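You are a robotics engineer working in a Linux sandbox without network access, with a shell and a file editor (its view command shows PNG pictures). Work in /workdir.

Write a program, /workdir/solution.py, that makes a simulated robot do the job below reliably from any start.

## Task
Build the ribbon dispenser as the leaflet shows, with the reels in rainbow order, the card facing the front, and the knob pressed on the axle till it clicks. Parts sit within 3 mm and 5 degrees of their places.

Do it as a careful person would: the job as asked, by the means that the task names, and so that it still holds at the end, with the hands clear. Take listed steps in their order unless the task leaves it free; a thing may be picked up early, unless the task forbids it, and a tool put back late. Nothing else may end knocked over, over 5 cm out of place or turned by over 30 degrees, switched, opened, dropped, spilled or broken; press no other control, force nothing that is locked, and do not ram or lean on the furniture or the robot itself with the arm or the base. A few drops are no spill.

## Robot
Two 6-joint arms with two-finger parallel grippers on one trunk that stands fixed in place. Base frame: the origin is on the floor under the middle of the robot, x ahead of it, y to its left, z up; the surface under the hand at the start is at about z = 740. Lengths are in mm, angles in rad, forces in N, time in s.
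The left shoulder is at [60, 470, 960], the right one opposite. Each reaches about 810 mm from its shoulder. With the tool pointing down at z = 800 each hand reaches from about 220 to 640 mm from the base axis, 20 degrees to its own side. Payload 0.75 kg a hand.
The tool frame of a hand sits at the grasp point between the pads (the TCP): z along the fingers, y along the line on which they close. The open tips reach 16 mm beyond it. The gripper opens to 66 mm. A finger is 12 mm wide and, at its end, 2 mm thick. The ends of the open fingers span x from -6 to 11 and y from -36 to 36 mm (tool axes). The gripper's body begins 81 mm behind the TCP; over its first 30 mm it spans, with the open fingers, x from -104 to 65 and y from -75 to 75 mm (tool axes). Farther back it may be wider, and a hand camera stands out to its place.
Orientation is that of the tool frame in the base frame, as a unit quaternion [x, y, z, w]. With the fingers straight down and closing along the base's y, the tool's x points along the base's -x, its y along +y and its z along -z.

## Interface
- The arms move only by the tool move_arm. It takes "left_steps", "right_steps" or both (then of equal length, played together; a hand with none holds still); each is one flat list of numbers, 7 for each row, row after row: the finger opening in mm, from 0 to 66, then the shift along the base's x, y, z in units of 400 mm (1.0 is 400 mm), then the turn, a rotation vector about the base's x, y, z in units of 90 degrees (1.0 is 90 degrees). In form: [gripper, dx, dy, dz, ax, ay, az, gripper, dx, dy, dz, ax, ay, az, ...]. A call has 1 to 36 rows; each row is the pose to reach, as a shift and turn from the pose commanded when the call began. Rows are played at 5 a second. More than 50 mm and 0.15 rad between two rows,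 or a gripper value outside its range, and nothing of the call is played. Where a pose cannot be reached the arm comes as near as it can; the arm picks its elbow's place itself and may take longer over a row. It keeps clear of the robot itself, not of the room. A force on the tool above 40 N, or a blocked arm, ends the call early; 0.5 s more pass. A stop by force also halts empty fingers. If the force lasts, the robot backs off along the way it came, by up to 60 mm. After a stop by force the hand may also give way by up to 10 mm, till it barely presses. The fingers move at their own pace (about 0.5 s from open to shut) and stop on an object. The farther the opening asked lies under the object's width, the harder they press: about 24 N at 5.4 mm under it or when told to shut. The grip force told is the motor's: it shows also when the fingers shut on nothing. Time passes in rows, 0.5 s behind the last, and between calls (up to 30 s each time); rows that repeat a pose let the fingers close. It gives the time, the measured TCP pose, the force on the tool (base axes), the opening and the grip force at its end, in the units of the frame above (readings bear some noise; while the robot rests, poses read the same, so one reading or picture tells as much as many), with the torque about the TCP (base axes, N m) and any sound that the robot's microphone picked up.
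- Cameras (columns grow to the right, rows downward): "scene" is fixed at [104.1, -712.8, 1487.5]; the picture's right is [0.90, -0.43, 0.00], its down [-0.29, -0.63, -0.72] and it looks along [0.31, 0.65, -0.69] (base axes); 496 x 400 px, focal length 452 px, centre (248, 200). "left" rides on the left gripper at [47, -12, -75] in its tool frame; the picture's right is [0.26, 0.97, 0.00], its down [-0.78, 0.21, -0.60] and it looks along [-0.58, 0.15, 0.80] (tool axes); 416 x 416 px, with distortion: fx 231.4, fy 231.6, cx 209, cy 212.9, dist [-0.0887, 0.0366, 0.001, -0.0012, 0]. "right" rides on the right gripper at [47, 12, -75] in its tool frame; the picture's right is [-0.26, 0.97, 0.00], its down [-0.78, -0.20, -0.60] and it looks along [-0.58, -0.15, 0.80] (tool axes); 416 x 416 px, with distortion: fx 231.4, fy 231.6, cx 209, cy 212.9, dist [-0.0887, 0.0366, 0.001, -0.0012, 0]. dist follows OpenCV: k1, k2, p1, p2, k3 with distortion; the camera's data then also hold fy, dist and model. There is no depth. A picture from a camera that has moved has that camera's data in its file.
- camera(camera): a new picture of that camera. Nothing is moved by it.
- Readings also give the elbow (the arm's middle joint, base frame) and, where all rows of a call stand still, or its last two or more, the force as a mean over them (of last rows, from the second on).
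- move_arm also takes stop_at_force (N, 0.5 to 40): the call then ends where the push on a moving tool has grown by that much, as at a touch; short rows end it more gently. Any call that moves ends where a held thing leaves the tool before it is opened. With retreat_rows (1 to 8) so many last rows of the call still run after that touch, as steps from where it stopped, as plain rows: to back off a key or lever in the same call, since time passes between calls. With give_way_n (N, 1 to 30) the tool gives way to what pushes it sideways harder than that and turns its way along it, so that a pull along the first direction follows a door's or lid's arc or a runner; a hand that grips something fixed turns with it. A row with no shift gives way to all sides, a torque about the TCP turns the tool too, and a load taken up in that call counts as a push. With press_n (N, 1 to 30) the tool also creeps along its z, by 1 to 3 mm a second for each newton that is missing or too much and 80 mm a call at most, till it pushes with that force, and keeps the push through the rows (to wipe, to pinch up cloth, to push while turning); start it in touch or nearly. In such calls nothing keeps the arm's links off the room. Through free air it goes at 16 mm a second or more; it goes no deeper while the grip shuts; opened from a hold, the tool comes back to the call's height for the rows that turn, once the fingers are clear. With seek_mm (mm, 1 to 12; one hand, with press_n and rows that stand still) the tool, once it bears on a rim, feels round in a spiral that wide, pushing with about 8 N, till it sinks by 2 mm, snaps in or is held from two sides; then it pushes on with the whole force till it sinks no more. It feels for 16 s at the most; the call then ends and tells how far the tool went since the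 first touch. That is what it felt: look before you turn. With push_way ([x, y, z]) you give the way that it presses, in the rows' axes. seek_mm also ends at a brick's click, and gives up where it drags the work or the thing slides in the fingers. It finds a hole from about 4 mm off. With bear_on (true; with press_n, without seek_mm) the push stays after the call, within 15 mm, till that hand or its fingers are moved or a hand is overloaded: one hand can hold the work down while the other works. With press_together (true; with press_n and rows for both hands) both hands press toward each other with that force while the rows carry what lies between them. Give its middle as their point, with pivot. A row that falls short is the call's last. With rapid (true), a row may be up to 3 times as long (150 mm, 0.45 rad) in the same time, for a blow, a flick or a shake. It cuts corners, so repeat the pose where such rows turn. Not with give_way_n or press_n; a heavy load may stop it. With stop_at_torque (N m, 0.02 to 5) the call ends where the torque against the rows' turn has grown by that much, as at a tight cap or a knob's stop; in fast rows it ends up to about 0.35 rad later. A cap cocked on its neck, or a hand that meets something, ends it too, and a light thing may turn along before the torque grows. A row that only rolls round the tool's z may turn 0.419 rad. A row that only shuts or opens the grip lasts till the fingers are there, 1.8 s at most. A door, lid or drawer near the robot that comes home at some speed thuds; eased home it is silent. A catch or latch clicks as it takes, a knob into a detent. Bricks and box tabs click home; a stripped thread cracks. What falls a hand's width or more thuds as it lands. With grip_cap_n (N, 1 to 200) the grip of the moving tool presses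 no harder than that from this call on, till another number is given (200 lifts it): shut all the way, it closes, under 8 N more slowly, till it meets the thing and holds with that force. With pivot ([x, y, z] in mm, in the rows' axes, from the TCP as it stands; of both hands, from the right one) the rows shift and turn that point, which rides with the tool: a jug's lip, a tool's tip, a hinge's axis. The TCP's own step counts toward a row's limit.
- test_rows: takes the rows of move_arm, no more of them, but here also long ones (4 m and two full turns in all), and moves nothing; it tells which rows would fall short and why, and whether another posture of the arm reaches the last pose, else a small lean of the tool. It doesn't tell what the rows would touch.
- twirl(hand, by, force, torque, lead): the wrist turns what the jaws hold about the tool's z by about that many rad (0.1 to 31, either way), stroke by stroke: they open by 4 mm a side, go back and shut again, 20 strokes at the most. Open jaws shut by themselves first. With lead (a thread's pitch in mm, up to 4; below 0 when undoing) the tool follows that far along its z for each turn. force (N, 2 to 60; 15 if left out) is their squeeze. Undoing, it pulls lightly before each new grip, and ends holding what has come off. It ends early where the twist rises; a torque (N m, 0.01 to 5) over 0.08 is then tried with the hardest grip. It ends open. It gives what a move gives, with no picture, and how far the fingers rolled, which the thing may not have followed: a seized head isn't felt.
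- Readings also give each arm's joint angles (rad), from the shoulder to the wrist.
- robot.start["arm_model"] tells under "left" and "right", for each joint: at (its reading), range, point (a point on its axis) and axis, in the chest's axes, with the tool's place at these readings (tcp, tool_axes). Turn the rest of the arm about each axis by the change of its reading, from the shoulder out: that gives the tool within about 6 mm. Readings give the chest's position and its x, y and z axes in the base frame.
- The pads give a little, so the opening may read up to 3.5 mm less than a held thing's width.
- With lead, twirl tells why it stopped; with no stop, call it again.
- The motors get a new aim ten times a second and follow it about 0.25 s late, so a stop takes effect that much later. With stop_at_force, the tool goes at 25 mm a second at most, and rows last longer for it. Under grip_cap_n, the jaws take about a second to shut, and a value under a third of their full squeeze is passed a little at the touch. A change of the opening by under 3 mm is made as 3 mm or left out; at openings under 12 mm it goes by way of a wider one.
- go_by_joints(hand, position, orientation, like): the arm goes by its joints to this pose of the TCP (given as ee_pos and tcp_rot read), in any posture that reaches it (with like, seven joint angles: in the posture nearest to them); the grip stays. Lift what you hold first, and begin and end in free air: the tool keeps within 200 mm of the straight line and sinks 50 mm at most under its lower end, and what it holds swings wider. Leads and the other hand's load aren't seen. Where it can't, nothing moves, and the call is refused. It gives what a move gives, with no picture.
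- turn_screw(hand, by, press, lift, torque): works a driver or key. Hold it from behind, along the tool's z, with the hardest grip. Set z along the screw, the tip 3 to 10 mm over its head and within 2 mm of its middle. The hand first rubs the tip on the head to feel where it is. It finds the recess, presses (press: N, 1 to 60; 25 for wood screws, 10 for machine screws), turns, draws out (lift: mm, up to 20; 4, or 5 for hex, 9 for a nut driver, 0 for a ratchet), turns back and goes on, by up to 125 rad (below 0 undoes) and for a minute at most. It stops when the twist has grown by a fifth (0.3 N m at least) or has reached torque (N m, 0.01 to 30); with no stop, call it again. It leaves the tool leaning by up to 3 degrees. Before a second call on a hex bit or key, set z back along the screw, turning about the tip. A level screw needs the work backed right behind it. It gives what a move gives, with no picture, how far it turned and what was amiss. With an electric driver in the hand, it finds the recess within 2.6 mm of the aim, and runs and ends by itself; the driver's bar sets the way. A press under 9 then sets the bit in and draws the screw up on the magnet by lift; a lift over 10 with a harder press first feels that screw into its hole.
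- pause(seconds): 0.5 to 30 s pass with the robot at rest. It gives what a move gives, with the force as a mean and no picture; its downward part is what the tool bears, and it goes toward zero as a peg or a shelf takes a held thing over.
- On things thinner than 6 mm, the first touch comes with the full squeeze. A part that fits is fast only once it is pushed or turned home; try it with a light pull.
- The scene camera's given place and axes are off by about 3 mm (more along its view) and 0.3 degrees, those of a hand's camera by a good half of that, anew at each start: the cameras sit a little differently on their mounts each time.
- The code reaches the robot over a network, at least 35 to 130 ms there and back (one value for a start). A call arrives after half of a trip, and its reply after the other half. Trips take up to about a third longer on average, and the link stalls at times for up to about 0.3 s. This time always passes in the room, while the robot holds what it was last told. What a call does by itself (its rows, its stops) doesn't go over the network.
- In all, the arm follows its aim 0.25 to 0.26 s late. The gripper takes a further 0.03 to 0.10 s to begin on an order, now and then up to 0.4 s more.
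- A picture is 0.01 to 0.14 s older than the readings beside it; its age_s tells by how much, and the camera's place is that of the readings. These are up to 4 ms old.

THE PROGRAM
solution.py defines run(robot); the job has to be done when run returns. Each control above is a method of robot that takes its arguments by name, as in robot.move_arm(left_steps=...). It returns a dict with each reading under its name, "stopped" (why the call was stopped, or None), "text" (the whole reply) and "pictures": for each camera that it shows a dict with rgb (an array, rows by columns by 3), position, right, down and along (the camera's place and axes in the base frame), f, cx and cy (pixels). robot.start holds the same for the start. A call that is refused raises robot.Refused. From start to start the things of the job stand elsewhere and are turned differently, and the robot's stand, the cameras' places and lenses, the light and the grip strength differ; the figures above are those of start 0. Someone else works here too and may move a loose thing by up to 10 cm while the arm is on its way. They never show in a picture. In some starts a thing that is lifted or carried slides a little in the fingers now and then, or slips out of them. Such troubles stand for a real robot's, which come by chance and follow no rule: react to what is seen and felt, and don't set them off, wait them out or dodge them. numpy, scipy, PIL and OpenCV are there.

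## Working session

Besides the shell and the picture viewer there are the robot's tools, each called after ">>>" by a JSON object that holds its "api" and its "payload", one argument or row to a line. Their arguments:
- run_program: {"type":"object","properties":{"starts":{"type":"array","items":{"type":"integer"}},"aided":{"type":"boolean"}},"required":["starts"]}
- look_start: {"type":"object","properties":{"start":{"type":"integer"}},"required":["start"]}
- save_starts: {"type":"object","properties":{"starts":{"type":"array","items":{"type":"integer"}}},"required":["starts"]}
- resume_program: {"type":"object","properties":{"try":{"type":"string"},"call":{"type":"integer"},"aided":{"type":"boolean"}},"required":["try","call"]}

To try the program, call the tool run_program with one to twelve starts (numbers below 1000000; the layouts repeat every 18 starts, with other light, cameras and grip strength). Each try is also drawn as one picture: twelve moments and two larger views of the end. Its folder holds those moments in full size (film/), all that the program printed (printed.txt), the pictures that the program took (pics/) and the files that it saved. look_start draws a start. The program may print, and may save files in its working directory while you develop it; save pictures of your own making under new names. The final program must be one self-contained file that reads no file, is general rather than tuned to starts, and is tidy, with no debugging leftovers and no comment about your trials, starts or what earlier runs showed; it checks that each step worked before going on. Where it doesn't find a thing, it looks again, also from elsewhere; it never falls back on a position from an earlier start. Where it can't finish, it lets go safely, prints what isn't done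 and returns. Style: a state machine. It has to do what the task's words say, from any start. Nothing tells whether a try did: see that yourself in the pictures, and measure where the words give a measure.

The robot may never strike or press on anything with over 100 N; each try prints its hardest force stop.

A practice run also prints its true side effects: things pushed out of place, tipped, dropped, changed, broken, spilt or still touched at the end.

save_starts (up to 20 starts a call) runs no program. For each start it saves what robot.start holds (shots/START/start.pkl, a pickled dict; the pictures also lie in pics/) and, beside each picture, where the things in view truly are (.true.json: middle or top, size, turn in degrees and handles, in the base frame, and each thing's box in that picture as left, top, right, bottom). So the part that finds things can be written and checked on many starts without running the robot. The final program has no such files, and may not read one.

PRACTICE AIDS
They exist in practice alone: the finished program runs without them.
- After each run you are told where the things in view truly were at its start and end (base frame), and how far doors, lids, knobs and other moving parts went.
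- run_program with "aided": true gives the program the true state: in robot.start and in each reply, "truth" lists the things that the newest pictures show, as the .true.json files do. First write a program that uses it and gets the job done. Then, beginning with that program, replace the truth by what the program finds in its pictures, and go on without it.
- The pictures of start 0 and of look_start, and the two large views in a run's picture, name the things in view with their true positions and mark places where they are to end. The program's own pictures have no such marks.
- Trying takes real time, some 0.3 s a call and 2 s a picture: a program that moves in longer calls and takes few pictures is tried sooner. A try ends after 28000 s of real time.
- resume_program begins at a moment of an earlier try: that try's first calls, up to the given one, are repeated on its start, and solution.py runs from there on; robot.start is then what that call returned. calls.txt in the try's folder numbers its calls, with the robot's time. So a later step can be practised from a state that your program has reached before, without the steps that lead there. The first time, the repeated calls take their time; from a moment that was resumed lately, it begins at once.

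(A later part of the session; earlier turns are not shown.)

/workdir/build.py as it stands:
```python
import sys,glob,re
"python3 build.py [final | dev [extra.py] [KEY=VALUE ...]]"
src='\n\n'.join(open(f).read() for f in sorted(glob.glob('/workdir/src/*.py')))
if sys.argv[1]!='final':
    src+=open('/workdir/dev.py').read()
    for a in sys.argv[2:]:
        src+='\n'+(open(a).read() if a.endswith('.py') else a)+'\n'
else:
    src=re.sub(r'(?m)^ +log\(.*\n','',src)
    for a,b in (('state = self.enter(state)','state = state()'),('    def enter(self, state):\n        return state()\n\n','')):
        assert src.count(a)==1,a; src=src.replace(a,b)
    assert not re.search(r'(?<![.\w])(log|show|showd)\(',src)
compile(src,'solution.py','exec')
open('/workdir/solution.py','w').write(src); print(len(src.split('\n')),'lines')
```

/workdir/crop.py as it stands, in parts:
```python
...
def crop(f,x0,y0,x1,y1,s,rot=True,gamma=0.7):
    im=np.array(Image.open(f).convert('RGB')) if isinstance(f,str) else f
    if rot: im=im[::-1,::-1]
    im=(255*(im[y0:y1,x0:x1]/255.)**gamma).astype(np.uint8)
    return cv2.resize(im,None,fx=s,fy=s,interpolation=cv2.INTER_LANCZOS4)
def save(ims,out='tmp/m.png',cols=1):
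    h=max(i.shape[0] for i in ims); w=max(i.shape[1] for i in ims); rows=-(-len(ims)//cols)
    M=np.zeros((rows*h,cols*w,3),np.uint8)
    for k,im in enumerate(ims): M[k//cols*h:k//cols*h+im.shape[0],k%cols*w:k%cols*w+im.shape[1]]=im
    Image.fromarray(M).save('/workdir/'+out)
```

View /workdir/tmp/m.png

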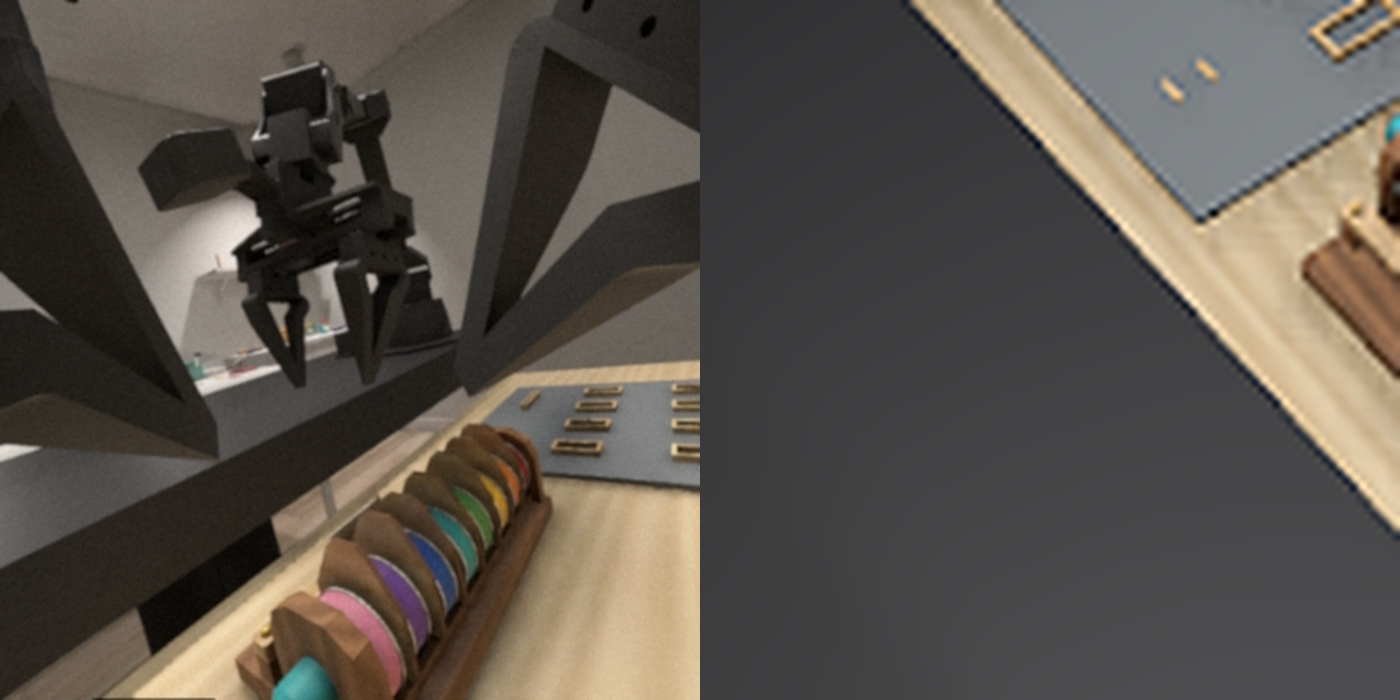

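```bash
cd /workdir; ls runs/057_start83/ov | sort -n | tail -3; python3 - <<E
from PIL import Image
import glob,os
a=Image.open('runs/057_start83/pics/1401_right.png').convert('RGB').rotate(180).crop((130,240,290,400)).resize((700,700),Image.LANCZOS)
b=Image.open('runs/057_start83/film/11_1688s.png').convert('RGB')
b=b.crop((275,165,375,265)).resize((700,700),Image.LANCZOS)
m=Image.new('RGB',(1400,700)); m.paste(a,(0,0)); m.paste(b,(700,0)); m.save('tmp/m.png')
E
grep -n "def confirm" -A48 src/h_job.py; grep -n "def side_views" -A28 src/*.py
```

```text
1323_950_CARD.jpg
1323_951_CARD.jpg
1336_952_STAND.jpg
657:    def confirm(self):
658-        """Looks whether the part has come to rest in its seat or otherwise.  If otherwise, it is put in again."""
659-        part = self.todo[0]
660-        rests = [part.at] + [part.seat @ T for T in part.kind.mishaps]
661-        scores, mean, shows = [], np.zeros(len(rests)), np.zeros(len(rests), bool)
662-        self.survey.loosen('stand', 3, 1)
663-        for view in [None] + self.side_views(part.arm, part, self.stand @ part.seat):
664-            arm = part.arm.other if view is None else self.use(part.arm)
665-            if view is not None:
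666-                arm.travel(view)
667-            picture = arm.look()
668-            if self.scene.locate(arm, picture, 'stand'):
669-                scores += self.scene.compare(arm, picture, part, rests)
670-            if scores:
671-                mean, shows = np.mean(scores, 0), np.max(scores, 0) > part.kind.least
672-            log('SEATED', part.name, arm.name, (np.array(scores[-1:]) * 100).astype(int))
673-            if shows[0] and mean[0] > max(0.6, mean[1:].max() + 0.08):
674-                break
675-        if not shows[0] or mean[0] < mean.max() - 0.05:
676-            part.at = rests[mean.argmax()]
677-            if not shows.any() and not self.captive(part):
678-                self.scene.leave(part, None)
679-            raise Trouble(f'the {part.name} does not sit right')
680-        self.todo.pop(0)
681-        self.troubles = 0
682-        return self.choose
683-
684-    def finish(self):
685-        for arm in self.rig.arms:
686-            self.park(arm)
687-        print('The dispenser is built.')
688-
689-    # ------------------------------------------------------------ trouble
690-
691-    def withdraw(self, arm):
692-        """Brings a hand to its resting place, with the part that it holds."""
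693-        part = self.todo[0]
694-        if part.holder is arm and part is self.scene.knob and self.captive(part):
695-            part.holder, part.at = 'stand', part.seat @ shift(-5)
696-        elif part.holder is arm and arm.empty:
697-            self.scene.leave(part, 'stand' if self.captive(part) else None)
698-        if self.tied(arm):
699-            return
700-        if part.holder is not arm:
701-            if arm.hand[2, 3] < OVER_STAND + 20:
702-                self.draw_out(arm, 6 if part is not self.scene.knob else KNOB_KIND.slack)
703-            arm.opening = WIDE
704-        elif arm.hand[2, 3] < OVER_STAND + 50:
705-            if part is self.scene.knob and norm(self.miss(part, self.stand @ part.seat).mean(0)) < 25:
src/h_job.py:88:    def side_views(self, arm, part, target, hands=()):
src/h_job.py-89-        """Three poses, clear of the given hands, from which the arm sees a part at a target slantwise.
src/h_job.py-90-
src/h_job.py-91-        What goes in front of the reels is best seen from the front.
src/h_job.py-92-        """
src/h_job.py-93-        middle, faces = apply(target, part.shape.middle), (target @ part.kind.hold)[:3, 1]
src/h_job.py-94-        best_way = Z / 2 + self.stand[:3, 1] / 3 * (part.seat[1, 3] < 0)
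src/h_job.py-95-
src/h_job.py-96-        def room(T):
src/h_job.py-97-            return min([100] + [apart(arm.side, T, hand) for hand in hands])
src/h_job.py-98-
src/h_job.py-99-        def worth(T):
src/h_job.py-100-            sight = unit(middle - apply(T, arm.mount[:3, 3]))
src/h_job.py-101-            return room(T) / 300 + sight @ best_way - abs(abs(unit(sight * (1, 1, 0)) @ faces) - 0.78)
src/h_job.py-102-
src/h_job.py-103-        views = [T for T in self.viewpoints(arm, middle + Z * 25, 300) if room(T) > 45]
src/h_job.py-104-        return sorted(views, key=worth, reverse=True)[::min(len(views) // 3 + 1, 5)][:3]
src/h_job.py-105-
src/h_job.py-106-    def see(self, arm, name):
src/h_job.py-107-        """Takes a picture and finds a place in it."""
src/h_job.py-108-        picture = arm.look()
src/h_job.py-109-        if not self.scene.locate(arm, picture, name):
src/h_job.py-110-            raise Trouble(f'the {name} is not where it was')
src/h_job.py-111-        return picture
src/h_job.py-112-
src/h_job.py-113-    def look_around(self):
src/h_job.py-114-        for arm in self.rig.arms:
src/h_job.py-115-            self.park(arm)
src/h_job.py-116-        for arm in self.rig.arms:
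```

View /workdir/tmp/m.png

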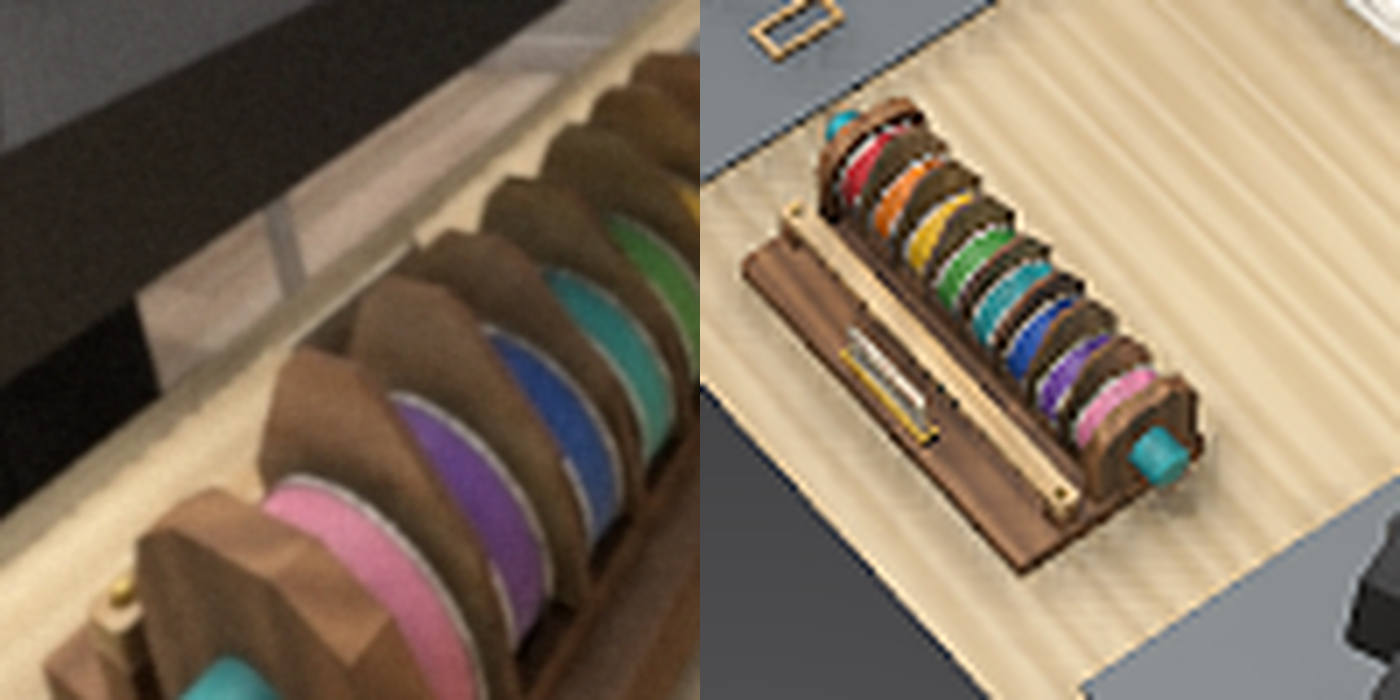

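```bash
cd /workdir; cp -r src src_bak7; python3 build.py final; sed -n 1,400p solution.py
```

```text
2051 lines
"""Builds the ribbon dispenser with two arms and their hand cameras.

Everything is found by fitting edge models of the parts to the pictures.  The same pictures calibrate the
arms.  A state machine takes the leaflet's steps in order and checks each part where it has been put.
Lengths are in mm, angles in rad, poses are 4 x 4 matrices.
"""
from collections import namedtuple
from dataclasses import dataclass

import cv2
import numpy as np
from numpy.linalg import inv, norm
from scipy.optimize import linear_sum_assignment
from scipy.spatial import cKDTree
from scipy.spatial.transform import Rotation

TABLE = 740.0
DEG = np.pi / 180
X, Y, Z = np.eye(3)


class Trouble(Exception):
    """A step did not work."""


# ---------------------------------------------------------------- geometry

def unit(v):
    return np.asarray(v, float) / norm(v)


def dot(a, b):
    return (a * b).sum(-1)


def pose(rotation=None, position=(0, 0, 0)):
    T = np.eye(4)
    if rotation is not None:
        T[:3, :3] = rotation
    T[:3, 3] = position
    return T


def shift(x=0.0, y=0.0, z=0.0):
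    return pose(None, (x, y, z))


def turn(vector):
    return pose(cv2.Rodrigues(np.array(vector, float))[0])


def about(point, vector):
    """The turn about an axis through a point."""
    return shift(*point) @ turn(vector) @ shift(*-np.asarray(point))


def flat_pose(x, y, yaw, z=TABLE):
    """An upright pose, or an array of them."""
    T = np.zeros(np.shape(yaw) + (4, 4)) + np.eye(4)
    T[..., 0, 0], T[..., 0, 1], T[..., 1, 0], T[..., 1, 1] = np.cos(yaw), -np.sin(yaw), np.sin(yaw), np.cos(yaw)
    T[..., 0, 3], T[..., 1, 3], T[..., 2, 3] = x, y, z
    return T


def yaw_of(T):
    return np.arctan2(T[1, 0], T[0, 0])


def wrapped(angle):
    return (angle + np.pi) % (2 * np.pi) - np.pi


def rotation_vector(T):
    return Rotation.from_matrix(T[:3, :3]).as_rotvec()


def motion(d):
    """The pose that turns by d[:3] and shifts by d[3:]."""
    return shift(*d[3:]) @ turn(d[:3])


def difference(A, B):
    """The d with B = A @ motion(d)."""
    D = inv(A) @ B
    return np.r_[rotation_vector(D), D[:3, 3]]


def between(A, B, share):
    return A @ motion(difference(A, B) * share)


def apply(T, points):
    return np.asarray(points, float) @ T[:3, :3].T + T[:3, 3]


def spread(turns, shifts):
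    """The covariance of a pose, from standard deviations in degrees and mm."""
    return np.diag(np.r_[np.ones(3) * turns * DEG, np.ones(3) * shifts] ** 2)


def carried(cov, T):
    """The covariance of a pose that lies at T in a frame whose own pose has the given covariance."""
    J = np.zeros((6, 6))
    J[:3, :3] = J[3:, 3:] = T[:3, :3].T
    J[3:, :3] = T[:3, :3].T @ np.cross(np.eye(3), T[:3, 3]).T
    return J @ cov @ J.T


def hand_turn(heading, tilt):
    """Fingers down and tilted towards the heading, which is also where the camera looks."""
    return turn(Z * heading) @ turn(Y * (np.pi - tilt))


# ---------------------------------------------------------------- kinematics of an arm

UPPER_ARM, FOREARM, WRIST_TO_TCP, ELBOW_BEND = 305.9, 300.0, 199.7, 0.1974
JOINT_LOW = np.array([-3.05, -1.81, 0.04, -3.05, 0.25, -3.05])
JOINT_HIGH = np.array([3.05, 1.22, 3.10, 3.05, 2.19, 3.05])
FLANGE, TCP_TO_TIPS = turn(Y * np.pi / 2), shift(2.8, 0, 16)
EASY_REACH, TRUNK_FRONT, TRUNK_TOP = 588.0, 162.0, 862.0

# The hand's frame has the tool's axes, with its origin between the finger tips.  These balls cover the open hand.
HAND_BALLS = np.array([(0, s * y, z, radius) for s in (-1, 1) for y, z, radius in ((38, -12, 14), (47, -48, 26), (50, -100, 32))]
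                      + [(0, 0, -100, 32), (46, 0, -95, 24), (-72, 0, -138, 42), (0, 0, -145, 40), (0, 0, -185, 40)], float)
ARM_RADII = np.r_[HAND_BALLS[:, 3], [45] * 12]


def shoulder(side):
    return np.array([60.0, 470.0 * side, 960.0])


def forward(side, q):
    elbow = shift(*shoulder(side)) @ turn(Z * q[0]) @ turn(Y * (q[1] + ELBOW_BEND)) @ shift(z=UPPER_ARM)
    wrist = elbow @ turn(Y * (q[2] - ELBOW_BEND - np.pi / 2)) @ shift(FOREARM)
    return wrist @ turn(X * q[3]) @ turn(Y * q[4]) @ turn(X * q[5]) @ shift(WRIST_TO_TCP) @ FLANGE


def inverse(side, T):
    """The joints that put the TCP at T (one pose or many), and how far the wrist is then from the shoulder."""
    across, closing, along = T[..., :3, 0], T[..., :3, 1], T[..., :3, 2]
    x, y, z = np.moveaxis(T[..., :3, 3] - WRIST_TO_TCP * along - shoulder(side), -1, 0)
    stretch = np.sqrt(x * x + y * y + z * z)
    d = np.clip(stretch, 20, UPPER_ARM + FOREARM - 0.01)
    waist, lean = np.arctan2(y, x), np.arctan2(np.hypot(x, y), z)
    upper = lean - np.arccos((UPPER_ARM ** 2 + d * d - FOREARM ** 2) / (2 * UPPER_ARM * d)) - ELBOW_BEND
    fore = lean + np.arccos((FOREARM ** 2 + d * d - UPPER_ARM ** 2) / (2 * FOREARM * d))
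    ahead = np.stack([np.cos(waist) * np.sin(fore), np.sin(waist) * np.sin(fore), np.cos(fore)], -1)
    left = np.stack([-np.sin(waist), np.cos(waist), 0 * waist], -1)
    roll = np.arctan2(dot(left, along), -dot(np.cross(ahead, left), along))
    pitch = np.arccos(np.clip(dot(ahead, along), -1, 1))
    return np.stack([waist, upper, fore - upper, roll, pitch, np.arctan2(dot(ahead, closing), -dot(ahead, across))], -1), stretch


def hand_balls(T):
    return HAND_BALLS[:, :3] @ np.swapaxes(T[..., :3, :3], -1, -2) + T[..., None, :3, 3]


def arm_balls(side, T):
    """The middles of balls that cover an arm whose hand is at T (one pose or many)."""
    tcp = T @ inv(TCP_TO_TIPS)
    waist, lean = np.moveaxis(inverse(side, tcp)[0][..., :2] + (0, ELBOW_BEND), -1, 0)
    upper = UPPER_ARM * np.stack([np.cos(waist) * np.sin(lean), np.sin(waist) * np.sin(lean), np.cos(lean)], -1)
    elbow, wrist = shoulder(side) + upper, tcp[..., :3, 3] - WRIST_TO_TCP * tcp[..., :3, 2]
    return np.concatenate([hand_balls(T), np.linspace(wrist, elbow, 8, axis=-2),
                           np.linspace(elbow, elbow - upper, 6, axis=-2)[..., 1:5, :]], -2)


def apart(side, T, other):
    """The gap between an arm whose hand is at T (one pose or many) and the other arm."""
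    gaps = norm(arm_balls(side, T)[..., None, :] - arm_balls(-side, other)[..., None, :, :], axis=-1)
    return (gaps - ARM_RADII - ARM_RADII[:, None]).min((-1, -2))


def margin(side, T):
    """By how many mm the finger tips are within easy reach at T.  A joint near its limit counts as no reach."""
    q, stretch = inverse(side, T @ inv(TCP_TO_TIPS))
    free = np.minimum(q - JOINT_LOW, JOINT_HIGH - q).min(-1) - 0.12
    balls = hand_balls(T)
    trunk = (np.maximum(balls[..., 0] - TRUNK_FRONT, balls[..., 2] - TRUNK_TOP) - HAND_BALLS[:, 3]).min(-1)
    return np.min([EASY_REACH - stretch, stretch - 240, free * 300, trunk - 10], 0)


# ---------------------------------------------------------------- edge models

class Solid:
    """A convex body, lofted through rings of points."""

    def __init__(self, rings, smooth=False, drawn=True):
        rings = np.array(rings, float)
        m, n, _ = rings.shape
        self.corners = rings.reshape(-1, 3)
        faces = [range(n), range((m - 1) * n, m * n)]
        faces += [[a * n + i, a * n + (i + 1) % n, (a + 1) * n + (i + 1) % n, (a + 1) * n + i]
                  for a in range(m - 1) for i in range(n)]
        planes = []
        for face in faces:
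            p = self.corners[list(face)]
            middle = p.mean(0)
            normal = unit(np.cross(p - middle, np.roll(p, -1, 0) - middle).sum(0))
            normal *= np.sign(normal @ (middle - self.corners.mean(0)))
            planes.append(np.r_[normal, normal @ middle])
        self.planes = np.array(planes)
        normals = self.planes[:, :3]
        walls = normals[2:].reshape(m - 1, n, 3)
        self.edges = []
        for a in range(m if drawn else 0):
            for i in range(n):
                self.edges.append((rings[a, i], rings[a, (i + 1) % n], walls[a - 1, i] if a else normals[0],
                                   walls[a, i] if a < m - 1 else normals[1], False))
                if a < m - 1:
                    self.edges.append((rings[a, i], rings[a + 1, i], walls[a, i - 1], walls[a, i], smooth))


def ring(profile, axis, at):
    return np.insert(np.array(profile, float), axis, at, axis=1)


def rectangle(a0, a1, b0, b1):
    return [(a0, b0), (a1, b0), (a1, b1), (a0, b1)]


def circle(a, b, radius, n=32):
    angles = np.arange(n) * 2 * np.pi / n
    return np.c_[np.cos(angles), np.sin(angles)] * radius * (1 + 3.3 / n ** 2) + (a, b)


def mirrored(half, middle=0.0):
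    return [(middle + a, b) for a, b in half] + [(middle - a, b) for a, b in half[::-1]]


def prism(profile, axis, low, high, drawn=True):
    return Solid([ring(profile, axis, low), ring(profile, axis, high)], drawn=drawn)


def box(x0, x1, y0, y1, z0, z1):
    return prism(rectangle(x0, x1, y0, y1), 2, z0, z1)


def block(x, y, half_x, half_y, z0, z1):
    return box(x - half_x, x + half_x, y - half_y, y + half_y, z0, z1)


def lathe(steps, axis=0, centre=(0, 0), n=32, drawn=True):
    return Solid([ring(circle(*centre, radius, n), axis, at) for at, radius in steps], True, drawn)


def marking(loop, normal):
    """The edges of a loop that is drawn on a face."""
    return [(a, b, normal, normal, False) for a, b in zip(loop, np.roll(loop, -1, 0))]


class Shape:
    """Points along the edges of a rigid thing, with the bodies that can hide them."""

    def __init__(self, solids, markings=(), step=2.0, above=-np.inf):
        rows = []
        for a, b, face1, face2, smooth in [e for s in solids for e in s.edges] + [e for m in markings for e in m]:
            n = max(1, round(norm(b - a) / step))
            rows += [np.r_[a + (b - a) * (k + 0.5) / n, unit(b - a), face1, face2, smooth] for k in range(n)]
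        rows = np.array([row for row in rows if row[2] > above])
        self.points, self.along, self.face1, self.face2 = (rows[:, k:k + 3] for k in (0, 3, 6, 9))
        self.smooth = rows[:, 12] > 0
        self.planes = np.vstack([s.planes for s in solids]).astype(np.float32)
        self.first_plane = np.cumsum([0] + [len(s.planes) for s in solids[:-1]])
        corners = np.vstack([s.corners for s in solids])
        self.low, self.high = corners.min(0), corners.max(0)
        self.middle, self.radius = (self.low + self.high) / 2, norm(self.high - self.low) / 2
        self.corners = np.array(np.meshgrid(*zip(self.low, self.high))).reshape(3, -1).T

    def hides(self, eye, points, skin):
        """Which points lie behind the shape, shrunk by skin, as seen from the eye."""
        rays = points - eye
        near = norm(np.cross(rays, self.middle - eye), axis=1) < (self.radius + 2) * norm(rays, axis=1)
        slope = rays[near].astype(np.float32) @ self.planes[:, :3].T
        slope[np.abs(slope) < 1e-6] = 1e-6
        cut = (self.planes[:, 3] - skin - self.planes[:, :3] @ eye).astype(np.float32) / slope
        enter = np.maximum.reduceat(np.where(slope < 0, cut, 0), self.first_plane, axis=1)
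        leave = np.minimum.reduceat(np.where(slope > 0, cut, 1), self.first_plane, axis=1)
        near[near] = (np.maximum(enter, 0) < np.minimum(leave, 1)).any(1)
        return near

    def distance(self, points):
        """How far each point lies outside the shape, at least."""
        return np.maximum.reduceat(points @ self.planes[:, :3].T - self.planes[:, 3], self.first_plane, axis=1).min(1)


# The stand's x runs along the axle to the right, its y to the back; its origin is under its middle.
AXLE_Y, AXLE_Z, DECK, PLATE_IN, PLATE_OUT, PLATE_TOP = 21.0, 38.7, 13.7, 95.3, 105.3, 69.7
PITCH, PIN_X, PIN_Y, POST_TOP, SLOT_Y = 25.0, 100.0, -25.0, 27.5, -47.0
PLATE_WIDTH, STAND_FEET, MAT_TOP = 60.0, 1.5, 7.0


def stand_shape():
    solids = [block(0, 0, 107.6, 54.6, 0, DECK), block(0, SLOT_Y, 31.4, 4.3, DECK, 20.8)]
    markings = [marking(ring(rectangle(-29.3, 29.3, SLOT_Y - 2.1, SLOT_Y + 2.1), 2, 20.8), Z)]
    plate = mirrored([(30, DECK), (30, 49.5), (25, 61.6), (12, PLATE_TOP)], AXLE_Y)
    hole = circle(AXLE_Y, AXLE_Z, 4.5, 12)
    for s in (-1, 1):
        solids += [prism(plate, 0, s * PLATE_IN, s * PLATE_OUT),
                   block(0, AXLE_Y + s * 20.7, PLATE_IN, 2.15, DECK, 20.5),
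                   block(s * PIN_X, PIN_Y, 5.9, 5.9, DECK, POST_TOP),
                   lathe([(POST_TOP, 2.4), (35.7, 2.4), (38.7, 1.5)], 2, (s * PIN_X, PIN_Y), 12)]
        markings += [marking(ring(hole, 0, s * PLATE_IN), -s * X), marking(ring(hole, 0, s * PLATE_OUT), s * X)]
        for x in np.arange(-3, 4) * PITCH + s * 3.3:
            rib = [(x - 1.5, DECK), (x + 1.5, DECK), (x + 1.5, 22.2), (x, 24.7), (x - 1.5, 22.2)]
            solids.append(prism(rib, 1, AXLE_Y - 18.55, AXLE_Y + 18.55))
    return Shape(solids, markings)


def reel_shape():
    solids = [lathe([(-6, 24), (6, 24)], drawn=False)] + [lathe([(s * 5.95, 25), (s * 7.05, 25)]) for s in (-1, 1)]
    return Shape(solids, [marking(ring(circle(0, 0, radius, 24), 0, s * 7.05), s * X)
                          for radius in (19, 11, 7.9) for s in (-1, 1)])


def divider_shape(above=-np.inf):
    tab, body = [(17.8, -25), (17.8, -14)], [(26, -14), (26, 16.8), (14.7, 36.7), (7.4, 45)]
    return Shape([prism(mirrored(tab + body), 0, -1.5, 1.5), prism(mirrored(body), 0, -1.5, 1.5, drawn=False)],
                 [marking(ring(circle(0, 0, 5.8, 16), 0, s * 1.5), s * X) for s in (-1, 1)], above=above)


AXLE_LENGTH, TAB_CORNER = 224.0, np.array([0, 17.8, -25])
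STAND, REEL, DIVIDER, CROWN = stand_shape(), reel_shape(), divider_shape(), divider_shape(above=20)
AXLE = Shape([lathe([(-AXLE_LENGTH, 1.4), (2.4 - AXLE_LENGTH, 3.8), (0, 3.8)]), lathe([(0, 10.9), (15.6, 10.9), (18, 8.2)])])
KNOB = Shape([lathe([(-20, 8.4), (-17.5, 11), (0, 11)])], [marking(ring(circle(0, 0, 4.4, 12), 0, 0), X)])
BAR = Shape([block(0, 0, 106, 6, 0, 8)], [marking(ring(circle(s * PIN_X, 0, 3, 12), 2, 8), Z) for s in (-1, 1)])
CARD = Shape([block(0, 0, 27.5, 1, 0, 28)], [marking(ring(rectangle(-25.5, 25.5, 24, 26.1), 1, -1), -Y)])

# Each mat has the axes of a stand that faces the robot.  The homes are where the parts lie on it.
REEL_HOMES = [shift(x, y, 32) for y in (-47.5, 47.5) for x in (-90, -30, 30, 90)]
DIVIDER_HOMES = [shift(38 * k, 0, 32) for k in range(-3, 4)]
KNOB_HOME, CARD_HOME = shift(75, -132.8, 18.1), shift(-60.6, -133.5, MAT_TOP)
AXLE_HOME, BAR_HOME = shift(103, -90.6, 23.2), shift(0, -165, 15.9)
LEFT_MAT = Shape([box(-144.9, 134.8, -178.4, 101.3, 0, MAT_TOP), block(-60.6, -133.5, 31.4, 4, MAT_TOP, 15.9)]
                 + [block(65, -132.8 + s * 11, 6.8, 1.5, MAT_TOP, 10.1) for s in (-1, 1)]
                 + [block(*home[:2, 3], 10.8, 22, MAT_TOP, 14) for home in REEL_HOMES], step=3)
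RIGHT_MAT = Shape([box(-139.8, 139.8, -229.8, 49.8, 0, MAT_TOP)]
                  + [block(*home[:2, 3], 4.65, 21.5, MAT_TOP, 15.9) for home in DIVIDER_HOMES]
                  + [block(x, -90.6, 4, 7.1, MAT_TOP, 24.3) for x in (-69.8, 60)]
                  + [block(x, -165, 3.9, 11.9, MAT_TOP, 15.9) for x in (-60, 60)], step=3)
TRUNK = Shape([box(-100, TRUNK_FRONT, -450, 450, 600, TRUNK_TOP)], step=500)

CAMERA_MOUNT = {1: motion([-0.5442, -0.4186, 1.2641, 44.2, -12.5, -91.1]),
                -1: motion([-0.4484, -0.5827, 1.7593, 44.2, 12.5, -91.1])}
FINGER_EDGES = np.array([[[-3.28, -0.45, 3.56], [-25.56, 5.76, -57.97]], [[2.05, -0.25, 5.93], [-4.71, -0.14, 4.88]],
                         [[4.16, -0.03, 4.96], [12.55, 18.22, -36.81]], [[-0.4, 1.67, -14.93], [-16.18, 6.0, -59.04]]])
FINGER_BARS = [[(2.7, 6), (-4.9, 5.5), (-11.3, -12.5), (7.2, -12.5)], [(-2.3, -11.5), (-11.3, -11.5), (-29.3, -66.5), (-19.3, -66.5)],
               [(7.2, -11.5), (-3.8, -11.5), (4.7, -53.5), (13.7, -45.5)],
               [(13.7, -44.5), (4.7, -52.5), (12.7, -70.5), (27.7, -66.5), (25.7, -54.5)],
               [(-29.3, -62.5), (20.7, -62.5), (20.7, -74.5), (-41.3, -84.5)]]


def finger_edges(opening):
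    """Points on the fingers' outlines, and the edges' directions there."""
    points, along = [], []
    for s in (-1, 1):
        for a, b in (FINGER_EDGES + Y * opening / 2) * (1, s, 1):
            n = round(norm(b - a) / 2)
            points += [a + (b - a) * (k + 0.5) / n for k in range(n)]
            along += [unit(b - a)] * n
    return np.array(points), np.array(along)


def finger_bodies(opening):
    """The fingers as convex clouds of points."""
    share = np.linspace(0, 1, 6)[:, None, None]
    for s in (-1, 1):
        for bar in FINGER_BARS:
            corners = np.array([(x, s * (opening / 2 + y), z) for x, z in bar for y in (0.15 - 0.1 * z, 3.3 - 0.42 * z)])
            yield (corners * share + np.roll(corners, 2, 0) * (1 - share)).reshape(-1, 3)




def swept_by_hand(T, opening):
    """Balls that cover the way of a hand along its own line, up to just short of T."""
    fingers = np.vstack([cloud[::2] for cloud in finger_bodies(opening)])
    balls = np.r_[np.c_[fingers, np.zeros(len(fingers))], HAND_BALLS[HAND_BALLS[:, 2] < -90]]
    balls = np.vstack([balls - (0, 0, back, 0) for back in (3, 12, 25)])
    return apply(T, balls[:, :3]), balls[:, 3]


# ---------------------------------------------------------------- pictures

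Edges = namedtuple('Edges', 'points along')
Fit = namedtuple('Fit', 'pose cov score count')


class Picture:
    """A camera's picture.  Its methods take poses in the camera's frame."""

    def __init__(self, data):
        self.image = np.asarray(data['rgb'], np.float32)
        self.size = np.array(self.image.shape[1::-1])
        self.focal = np.array([data['f'], data.get('fy', data['f'])])
        self.centre = np.array([data['cx'], data['cy']], float)
        self.lens = np.array(data.get('dist', np.zeros(5)), float)
        self.blocked = np.zeros(self.image.shape[:2], bool)
        self.fields = {}
```

```bash
cd /workdir; sed -n 401,880p solution.py
```

```text
    def project(self, points):
        depth = np.maximum(points[..., 2], 1)
        x, y = points[..., 0] / depth, points[..., 1] / depth
        k1, k2, p1, p2 = self.lens[:4]
        r = np.minimum(x * x + y * y, 3)
        gain = 1 + r * (k1 + k2 * r)
        return np.stack([x * gain + 2 * p1 * x * y + p2 * (r + 2 * x * x),
                         y * gain + 2 * p2 * x * y + p1 * (r + 2 * y * y)], -1) * self.focal + self.centre

    def sample(self, pixels):
        pixels = pixels.astype(np.float32)
        return cv2.remap(self.image, pixels[..., 0], pixels[..., 1], cv2.INTER_CUBIC, borderMode=cv2.BORDER_REPLICATE)

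    def block(self, clouds):
        mask = np.zeros(self.blocked.shape, np.uint8)
        for cloud in clouds:
            cv2.fillConvexPoly(mask, cv2.convexHull(np.rint(self.project(cloud)).astype(np.int32)), 1)
        self.blocked |= cv2.dilate(mask, np.ones((7, 7))) > 0

    def clear(self, points):
        """Which points lie in the picture, and not on the fingers."""
        pixels = self.project(points)
        inside = (points[..., 2] > 20) & (pixels > 5).all(-1) & (pixels < self.size - 6).all(-1)
        index = np.rint(np.clip(pixels, 0, self.size - 1)).astype(int)
        return inside & ~self.blocked[index[..., 1], index[..., 0]]

    def visible(self, members, T, others=()):
        """The edges of a group of (shape, pose in the group) that show, with the group at T."""
        bodies = [(shape, T @ place, 0.15) for shape, place in members] + [(shape, at, -1.0) for shape, at in others]
        points, along = [], []
        for shape, place in members:
            at = T @ place
            view = inv(at)[:3, 3] - shape.points
            view /= norm(view, axis=1)[:, None]
            a, b = (shape.face1 * view).sum(1), (shape.face2 * view).sum(1)
            shown = np.where(shape.smooth, a * b < 0, np.maximum(a, b) > 0.03) & self.clear(apply(at, shape.points))
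            points.append(apply(place, shape.points[shown]))
            along.append(shape.along[shown] @ place[:3, :3].T)
        points, along = np.vstack(points), np.vstack(along)
        for shape, at, skin in bodies:
            shown = ~shape.hides(inv(at)[:3, 3], apply(inv(at) @ T, points), skin)
            points, along = points[shown], along[shown]
        return Edges(points, along)

    def measure(self, edges, T, reach):
        """How far each edge lies beside its image, how much that counts, and how it changes with the pose."""
        at = apply(T, edges.points)
        pixels = self.project(at)
        tangent = (self.project(at + 0.2 * edges.along @ T[:3, :3].T) - pixels) * 5
        length = norm(tangent, axis=1)
        tangent /= length[:, None] + 1e-9
        normal = tangent[:, ::-1] * (-1, 1)
        steps = np.arange(-reach - 1.5, reach + 1.6, 0.5)
        line = pixels[:, None] + normal[:, None] * steps[:, None]
        profile = sum(self.sample(line + tangent[:, None] * side) for side in (-1, 0, 1)) / 3
        slope = norm(profile[:, 4:] - profile[:, :-4] + profile[:, 3:-1] - profile[:, 1:-3], axis=2) / 2
        a, b, c = slope[:, :-2], slope[:, 1:-1], slope[:, 2:]
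        strength = np.where((b > a) & (b >= c), b / (0.06 * norm(profile[:, 3:-3], axis=2) + 5), 0)
        offsets = steps[3:-3] + 0.5 * np.clip((a - c) / (2 * (a - 2 * b + c) - 1e-6), -0.5, 0.5)
        best = np.arange(len(at)), (np.minimum(strength, 3) * np.exp(-(offsets / reach) ** 2)).argmax(1)
        weight = np.minimum(length, 1)
        i, j = cKDTree(pixels).query_pairs(3.6, output_type='ndarray').T
        gap = np.abs(((pixels[i] - pixels[j]) * normal[i]).sum(1))
        close = (np.abs((normal[i] * normal[j]).sum(1)) > 0.95) & (gap > 0.45) & (gap < 2.2)
        weight[np.unique(np.r_[i[close], j[close]])] *= 0.3
        pull = np.stack([((self.project(at + 0.01 * axis) - pixels) * normal).sum(1) * 100 for axis in T[:3, :3].T], 1)
        return offsets[best], strength[best], weight, np.c_[np.cross(edges.points, pull), pull]

    def fit(self, edges_at, prior, cov, start=None, reaches=(5, 3, 2, 2)):
        """The likeliest pose, given the edges in the picture and a prior pose with its covariance."""
        T, stiffness = prior if start is None else start, inv(cov)
        for reach in reaches:
            edges = edges_at(T)
            if len(edges.points) < 12:
                return Fit(T, cov, 0.0, 0)
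            offset, strength, weight, J = self.measure(edges, T, reach)
            trust = weight * np.clip(strength - 0.5, 0, 1) * 4 / (1 + weight.sum() / 30)
            away, d = difference(prior, T), np.zeros(6)
            for width in reach * np.array([1, 0.6, 0.4, 0.3]):
                weighted = J.T * trust / (1 + ((offset - J @ d) / width) ** 2) ** 2
                d = np.linalg.solve(weighted @ J + stiffness, weighted @ offset - stiffness @ away)
            T = T @ motion(d)
        found = (np.abs(offset - J @ d) < 1) & (strength > 1)
        return Fit(T, inv(weighted @ J + stiffness), weight @ found / weight.sum(), weight.sum())

    def field(self, blur):
        """Edge directions as doubled angles, smeared by blur pixels."""
        if blur not in self.fields:
            smooth = cv2.GaussianBlur(self.image, (0, 0), 0.8)
            gx, gy = cv2.Sobel(smooth, -1, 1, 0) / 8, cv2.Sobel(smooth, -1, 0, 1) / 8
            doubled = np.dstack([(gx * gx - gy * gy).sum(2), (2 * gx * gy).sum(2)])
            doubled /= (norm(doubled, axis=2) + (0.04 * norm(smooth, axis=2) + 4) ** 2)[..., None]
            doubled[self.blocked] = 0
            doubled[[0, 1, 2, 3, -1]] = doubled[:, [0, -1]] = 0
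            self.fields[blur] = cv2.GaussianBlur(doubled, (0, 0), blur)
        return self.fields[blur]

    def rate(self, edges, poses, blur):
        """How well the picture's edges run along the given ones, for each of many poses."""
        field, marks = self.field(blur), []
        points, along = edges.points.astype(np.float32), edges.along.astype(np.float32)
        for some in np.array_split(poses.astype(np.float32), len(poses) // 2000 + 1):
            rotation = some[:, :3, :3].transpose(0, 2, 1)
            at, way = points @ rotation + some[:, None, :3, 3], along @ rotation
            pixels = self.project(at).astype(np.float32)
            seen = cv2.remap(field, pixels[..., 0], pixels[..., 1], cv2.INTER_LINEAR)
            u, v = (way[..., k] * at[..., 2] - way[..., 2] * at[..., k] for k in (0, 1))
            marks.append(((seen[..., 0] * (v * v - u * u) - seen[..., 1] * 2 * u * v) / (u * u + v * v + 1e-6)).mean(1))
        return np.concatenate(marks)

    def scan(self, edges, poses, count):
        """The best few of many poses that differ from each other, each improved by small random steps."""
        marks = self.rate(edges, poses, 3)
        order = np.argsort(-marks)[:600]
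        places = self.project(np.stack([apply(T, edges.points[::8]) for T in poses[order]]))
        chosen = []
        for k in range(len(order)):
            if len(chosen) < 3 * count and all(norm(places[k] - places[j], axis=1).mean() > 7 for j in chosen):
                chosen.append(k)
        best, middle = poses[order[chosen]], shift(*edges.points.mean(0))
        size = norm(edges.points - middle[:3, 3], axis=1).mean()
        for blur in (3, 2, 1.2):
            step = blur * np.median(best[:, 2, 3]) / self.focal[0] * 0.7
            moves = middle @ scattered(np.eye(4), spread(min(step / size / DEG, 6), step), 150) @ inv(middle)
            tried = best[:, None] @ moves
            marks = self.rate(edges, tried.reshape(-1, 4, 4), blur).reshape(len(best), -1)
            best = tried[np.arange(len(best)), marks.argmax(1)]
        return best[np.argsort(-marks.max(1))[:count]]


RANDOM = np.random.default_rng(0)


def scattered(T, cov, count):
    """T itself and random poses around it."""
    d = RANDOM.standard_normal((count, 6)) @ np.linalg.cholesky(cov).T
    d[0] = 0
    moves = np.tile(np.eye(4), (count, 1, 1))
    moves[:, :3, :3], moves[:, :3, 3] = Rotation.from_rotvec(d[:, :3]).as_matrix(), d[:, 3:]
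    return T @ moves


def resting(shape, count):
    """Random poses in which a shape lies over the origin: on any side but a far end, every other one leaning."""
    sides = [turn(np.pi / 2 * axis) for axis in (0 * X, Y, X, -Y, 2 * X, -X)]
    sides = [T for T in sides if np.abs(T[2, :3]) @ (shape.high - shape.low) < 100]
    for k in range(count):
        lean = RANDOM.standard_normal(3) * (k % 2) * min(0.4, 600 / shape.radius ** 2)
        T = turn(Z * RANDOM.uniform(0, 2 * np.pi)) @ turn(lean) @ sides[k // 2 % len(sides)]
        yield shift(*-apply(T, shape.middle)[:2], -apply(T, shape.points)[:, 2].min()) @ T


def thinned(edges, count):
    """A few of the edge points, spread evenly."""
    distance, chosen = np.full(len(edges.points), np.inf), [0]
    while len(chosen) < min(count, len(edges.points)):
        distance = np.minimum(distance, norm(edges.points - edges.points[chosen[-1]], axis=1))
        chosen.append(distance.argmax())
    return Edges(edges.points[chosen], edges.along[chosen])


def top_edges(members):
    """The edges of a group that show from anywhere above it."""
    points, along = [], []
    for shape, place in members:
        up = place[2, :3]
        top = (np.maximum(shape.face1 @ up, shape.face2 @ up) > 0.7) & ~shape.smooth
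        top |= shape.smooth & ((shape.face1 @ up) * (shape.face2 @ up) <= 0) & (np.abs(shape.along @ up) < 0.3)
        top &= np.abs((shape.face1 - shape.face2) @ up) + ~shape.smooth > 1e-3
        points.append(apply(place, shape.points[top]))
        along.append(shape.along[top] @ place[:3, :3].T)
    return Edges(np.vstack(points), np.vstack(along))




# ---------------------------------------------------------------- calibration

HEIGHTS = {'stand': TABLE + STAND_FEET, 'left mat': TABLE, 'right mat': TABLE}
PASSING = np.r_[[0.002] * 3, [0.4] * 3]


class Survey:
    """A Kalman filter over the arms' errors and the places of the stand and the mats.

    An arm has six joint offsets, a lasting error of the hand's pose, and a passing one that is new in each
    picture.  A place has x, y, yaw and z.
    """

    def __init__(self):
        arm = np.r_[[0.03] * 6, [0.003] * 3, [0.7] * 3, PASSING]
        sigmas = {'left': arm, 'right': arm, **{name: [100, 100, 1, 0.4] for name in HEIGHTS}}
        ends = np.cumsum([len(s) for s in sigmas.values()])
        self.index = {name: np.arange(end - len(sigmas[name]), end) for name, end in zip(sigmas, ends)}
        self.x, self.P = np.zeros(ends[-1]), np.diag(np.concatenate(list(sigmas.values())) ** 2)

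    def reset(self, index, values, sigmas):
        self.x[index] = values
        self.P[index] = self.P[:, index] = 0
        self.P[index, index] = np.square(sigmas)

    def put(self, name, T, shifts, turns):
        """Assumes a place to be near T, within so many mm and degrees."""
        self.reset(self.index[name][:3], [T[0, 3], T[1, 3], yaw_of(T)], [shifts, shifts, turns * DEG])

    def loosen(self, name, shifts, turns):
        index = self.index[name][:3]
        self.P[index, index] += np.square([shifts, shifts, turns * DEG])

    def place(self, name, x=None):
        values = (self.x if x is None else x)[self.index[name]]
        return flat_pose(*values[:3], HEIGHTS[name] + values[3])

    def hand(self, arm, reading, x=None):
        """Where the finger tips truly are when the TCP reads so."""
        e = (self.x if x is None else x)[self.index[arm.name]]
        return forward(arm.side, inverse(arm.side, reading)[0] + e[:6]) @ TCP_TO_TIPS @ motion(e[6:12] + e[12:])

    def reading(self, arm, hand):
        e = self.x[self.index[arm.name]]
        return forward(arm.side, inverse(arm.side, hand @ inv(TCP_TO_TIPS @ motion(e[6:12] + e[12:])))[0] - e[:6])

    def new_picture(self, arm):
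        self.reset(self.index[arm.name][12:], 0, PASSING)

    def predict(self, arm, name, x):
        """A place's pose in the frame of the arm's camera, and its derivative by the state."""
        def seen(state):
            return inv(self.hand(arm, arm.reading, state) @ arm.mount) @ self.place(name, state)
        T, J = seen(x), np.zeros((6, len(x)))
        for k in np.r_[self.index[arm.name], self.index[name]]:
            J[:, k] = difference(T, seen(x + 1e-4 * (np.arange(len(x)) == k))) * 1e4
        return T, J

    def expect(self, arm, name):
        T, J = self.predict(arm, name, self.x)
        return T, J @ self.P @ J.T

    def absorb(self, arm, name, prior, cov, fit):
        """Takes in what a fit has added to its prior."""
        information = inv(fit.cov) - inv(cov)
        pull, x = inv(cov) @ difference(prior, fit.pose), self.x
        for _ in range(2):
            T, J = self.predict(arm, name, x)
            gain = self.P @ J.T @ inv(np.eye(6) + information @ J @ self.P @ J.T)
            x = self.x + gain @ (pull + information @ (difference(T, fit.pose) + J @ (x - self.x)))
        P = self.P - gain @ information @ J @ self.P
        self.x, self.P = x, (P + P.T) / 2


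# ---------------------------------------------------------------- the arms

WIDE, FREE_AIR, NO_LOAD = 66.0, 880.0, np.zeros((0, 3))
DETOURS = [(-70, 70, 30), (-100, 0, 30), (0, 110, 30), (70, 90, 30), (-100, 160, 60), (-150, 60, 60), (0, 220, 60)]


def offset(A, B):
    """The turn and the shift from A to B, in the base's axes."""
    return np.r_[rotation_vector(B @ inv(A)), B[:3, 3] - A[:3, 3]]


def moved(T, d):
    return pose(turn(d[:3])[:3, :3] @ T[:3, :3], T[:3, 3] + d[3:])


def raised(T, height):
    return shift(z=height) @ T


def swayed(hand, point, way, line=Z):
    """The hand's pose when it has swung a point across a line about the wrist, which is the nimblest joint."""
    wrist = apply(hand @ inv(TCP_TO_TIPS), -Z * WRIST_TO_TCP)
    return about(wrist, np.cross(way, line) / ((wrist - point) @ line)) @ hand


def steps_between(A, B, step, turning=0.12):
    d = offset(A, B)
    n = int(max(norm(d[3:]) / step, norm(d[:3]) / turning)) + 1
    return [moved(A, d * k / n) for k in range(1, n + 1)]


class Rig:
    """The robot with its two arms."""

    def __init__(self, robot):
        self.robot, self.survey, self.reply, self.settled, self.clicks = robot, Survey(), robot.start, False, 0
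        self.left, self.right = self.arms = Arm(self, 'left', 1), Arm(self, 'right', -1)

    def note(self, reply, settled=False):
        self.reply, self.settled = reply, settled
        self.clicks += any(sound in str(reply.get('heard')) for sound in ('snap', 'click'))
        for arm in self.arms:
            arm.note(reply)

    def settle(self):
        """Lets the soft joints come to rest, so that the readings hold for the next pictures."""
        if not self.settled:
            self.note(self.robot.pause(seconds=0.5), True)

    def play(self, paths, **options):
        """Plays equally long lists of commanded poses, one for each arm that moves.  False if it was cut short."""
        for first in range(0, len(next(iter(paths.values()))), 36):
            rows = {arm.name + '_steps': arm.rows(path[first:first + 36]) for arm, path in paths.items()}
            self.note(self.robot.move_arm(**rows, **options))
            whole = not self.reply['stopped']
            for arm, path in paths.items():
                arm.command = path[first:first + 36][-1] if whole else arm.reading
                if whole and f'{arm.name} hand out of reach' in self.reply['text']:
                    arm.command = forward(arm.side, inverse(arm.side, arm.reading)[0] + arm.lead)
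            if not whole:
                return False
        return True


class Arm:
    """An arm.  Goals are true poses of the finger tips; the reading and the command are the robot's own."""

    def __init__(self, rig, name, side):
        self.rig, self.name, self.side = rig, name, side
        self.note(rig.robot.start)
        self.command, self.lead, self.opening, self.load = self.reading, np.zeros(6), WIDE, NO_LOAD
        self.mount, self.mount_cov = CAMERA_MOUNT[side], spread(0.25, [1.5, 1.5, 4])

    def note(self, reply):
        self.reading = pose(Rotation.from_quat(reply[self.name + '_tcp_rot']).as_matrix(), reply[self.name + '_ee_pos'])
        self.width, self.force = reply[self.name + '_grip_width'], np.array(reply[self.name + '_wrist_force'])

    @property
    def hand(self):
        return self.rig.survey.hand(self, self.reading)

    @property
    def empty(self):
        return self.width < 0.25

    @property
    def other(self):
        return self.rig.right if self is self.rig.left else self.rig.left

    @property
    def camera(self):
        return self.hand @ self.mount

    def rows(self, path):
        d = np.array([offset(self.command, T) for T in path])
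        return np.c_[np.full(len(d), self.opening), d[:, 3:] / 400, d[:, :3] / (np.pi / 2)].ravel().tolist()

    def play(self, path, **options):
        return self.rig.play({self: path}, **options)

    def grip(self, opening, rows=3):
        self.opening, self.load = opening, NO_LOAD
        self.play([self.command] * rows)

    def pinch(self, width, name):
        """Shuts the fingers on a thing of that width.  The pads give a little."""
        self.grip(0, 4)
        if self.empty or not width - 3.6 < self.width < width:
            raise Trouble(f'the {name} was missed')

    def restate(self):
        """Gives the command as a pose, since rows count from a pose that the robot does not tell."""
        reply = self.rig.robot.go_by_joints(hand=self.name, position=self.command[:3, 3].tolist(),
                                            orientation=Rotation.from_matrix(self.command[:3, :3]).as_quat().tolist())
        self.rig.note(reply)
        self.learn(1)

    def leg(self, start, end):
        """The commands from a pose to another by the joints.  Between the ends, hand and load keep high over the table."""
        def outline(T):
            return apply(T @ TCP_TO_TIPS, np.r_[self.load, [Y * WIDE / 2, -Y * WIDE / 2]])

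        a, b = inverse(self.side, start)[0], inverse(self.side, end)[0]
        path, ends = [start], [outline(start), outline(end)]
        for share in np.linspace(0, 1, 121)[1:]:
            T = forward(self.side, a + (b - a) * share)
            points = outline(T)
            floor = min(FREE_AIR, *(P[:, 2].min() + 1.5 * norm((points - P)[:, :2], axis=1).max() for P in ends))
            T[2, 3] += max(floor - points[:, 2].min(), 0)
            d = offset(path[-1], T)
            if norm(d[3:]) > 28 or norm(d[:3]) > 0.09 or share == 1:
                path += steps_between(path[-1], T, 45, 0.14)
        return path[1:]

    def way_to(self, goal):
        """The commands that lead to a goal clear of the other arm, directly or round it; None if there are none."""
        start, end = self.command, self.rig.survey.reading(self, goal)
        for detour in [None] + [shift(x, y * self.side, z) @ T for x, y, z in DETOURS for T in (end, start)]:
            if detour is None or margin(self.side, detour @ TCP_TO_TIPS) > 0:
                path = self.leg(start, end) if detour is None else self.leg(start, detour) + self.leg(detour, end)
                gaps = apart(self.side, np.array([start] + path) @ TCP_TO_TIPS, self.other.reading @ TCP_TO_TIPS)
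                if gaps.min() > min(30, gaps[0] - 6, max(gaps[-1] - 6, 10)):
                    return path
        return None

    def travel(self, goal):
        """Goes through free air."""
        path = self.way_to(goal)
        if path is None:
            raise Trouble(f'the {self.name} arm does not get past the other')
        whole = self.play(path + path[-1:])
        self.learn(1)
        if not whole:
            raise Trouble(f'the {self.name} arm was stopped on its way')

    def aim(self, goal):
        """The command that brings the hand to the goal, given how far the joints have trailed of late.

        The shoulder has much friction, so where it has to turn back its lead is changed over at once.
        """
        now, end = (inverse(self.side, T)[0] for T in (self.reading, self.rig.survey.reading(self, goal)))
        if end[1] > now[1] + 0.004 and self.lead[1] < -0.02:
            self.lead[1] = -0.01
        elif end[1] < now[1] - 0.008 and self.lead[1] > -0.026 and norm(offset(self.hand, goal)[3:]) > 6:
            self.lead[1] = -0.034
        return forward(self.side, np.clip(end + self.lead, JOINT_LOW, JOINT_HIGH))

    def learn(self, share):
        self.lead += share * (inverse(self.side, self.command)[0] - inverse(self.side, self.reading)[0] - self.lead)

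    def glide(self, goal, step=12.0, **options):
        """Goes along a straight line.  After a short move much of the miss is chance, and counts for less."""
        length = norm(offset(self.hand, goal)[3:])
        path = steps_between(self.command, self.aim(goal), step, 0.07)
        whole = self.play(path + path[-1:], **options)
        self.learn(min(0.35 + length / 40, 1) if whole else 1)
        if not whole:
            raise Trouble(f'the {self.name} arm was stopped')

    def lower(self, goal, height, step=3.5, slant=np.zeros(3)):
        """Goes down to a height over the goal in short steps, since the joints are most exact while they keep moving.

        The way leans by the slant.  False if the hand is held up.
        """
        now, lead = self.hand[2, 3] - goal[2, 3], None
        for level in np.linspace(now, height, max(int(np.ceil((now - height) / step)), 0) + 1)[1:]:
            level = min(level, now)
            self.glide(shift(*(Z * level + slant * (level - height))) @ goal)
            before, now = now, self.hand[2, 3] - goal[2, 3]
            if lead is None or now - level < 2 or before - now > 2.5:
                lead = self.lead.copy()
            elif now - level > 3.5 and before - now < 1.2:
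                self.lead = lead
                return False
        return True

    def rock(self, goal, point, sways):
        """Aims at a goal, and from there swings a point aside by each of the sways."""
        aim = self.aim(goal)
        self.play([swayed(aim @ TCP_TO_TIPS, point, sway) @ inv(TCP_TO_TIPS) for sway in sways])

    def rise(self, *heights):
        start = self.hand
        for height in heights:
            self.glide(raised(start, height))

    def look(self):
        self.rig.settle()
        picture = Picture(self.rig.robot.camera(camera=self.name)['pictures'][self.name])
        self.rig.survey.new_picture(self)
        if self.opening == WIDE and self.mount_cov[5, 5] > 0.01:
            self.find_fingers(picture)
        picture.block(apply(inv(self.mount), cloud) for cloud in finger_bodies(self.width))
        return picture

    def find_fingers(self, picture):
        """Refines the camera's place on the hand by the outlines of the open fingers."""
        edges, prior = Edges(*finger_edges(self.width)), inv(self.mount)
        starts = scattered(prior, self.mount_cov * 2, 4000)
        starts = starts[np.argsort(-picture.rate(edges, starts, 2))[:400:40]]
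        fit = max((picture.fit(lambda T: edges, prior, self.mount_cov, start, (4, 3, 2, 2)) for start in starts),
                  key=lambda fit: fit.score)
        if fit.score > 0.72:
            self.mount, self.mount_cov = inv(fit.pose), fit.cov


# ---------------------------------------------------------------- where hands can reach

Grip = namedtuple('Grip', 'hold width tilt')    # the tilt is None if the part can't be put in with this grip
```

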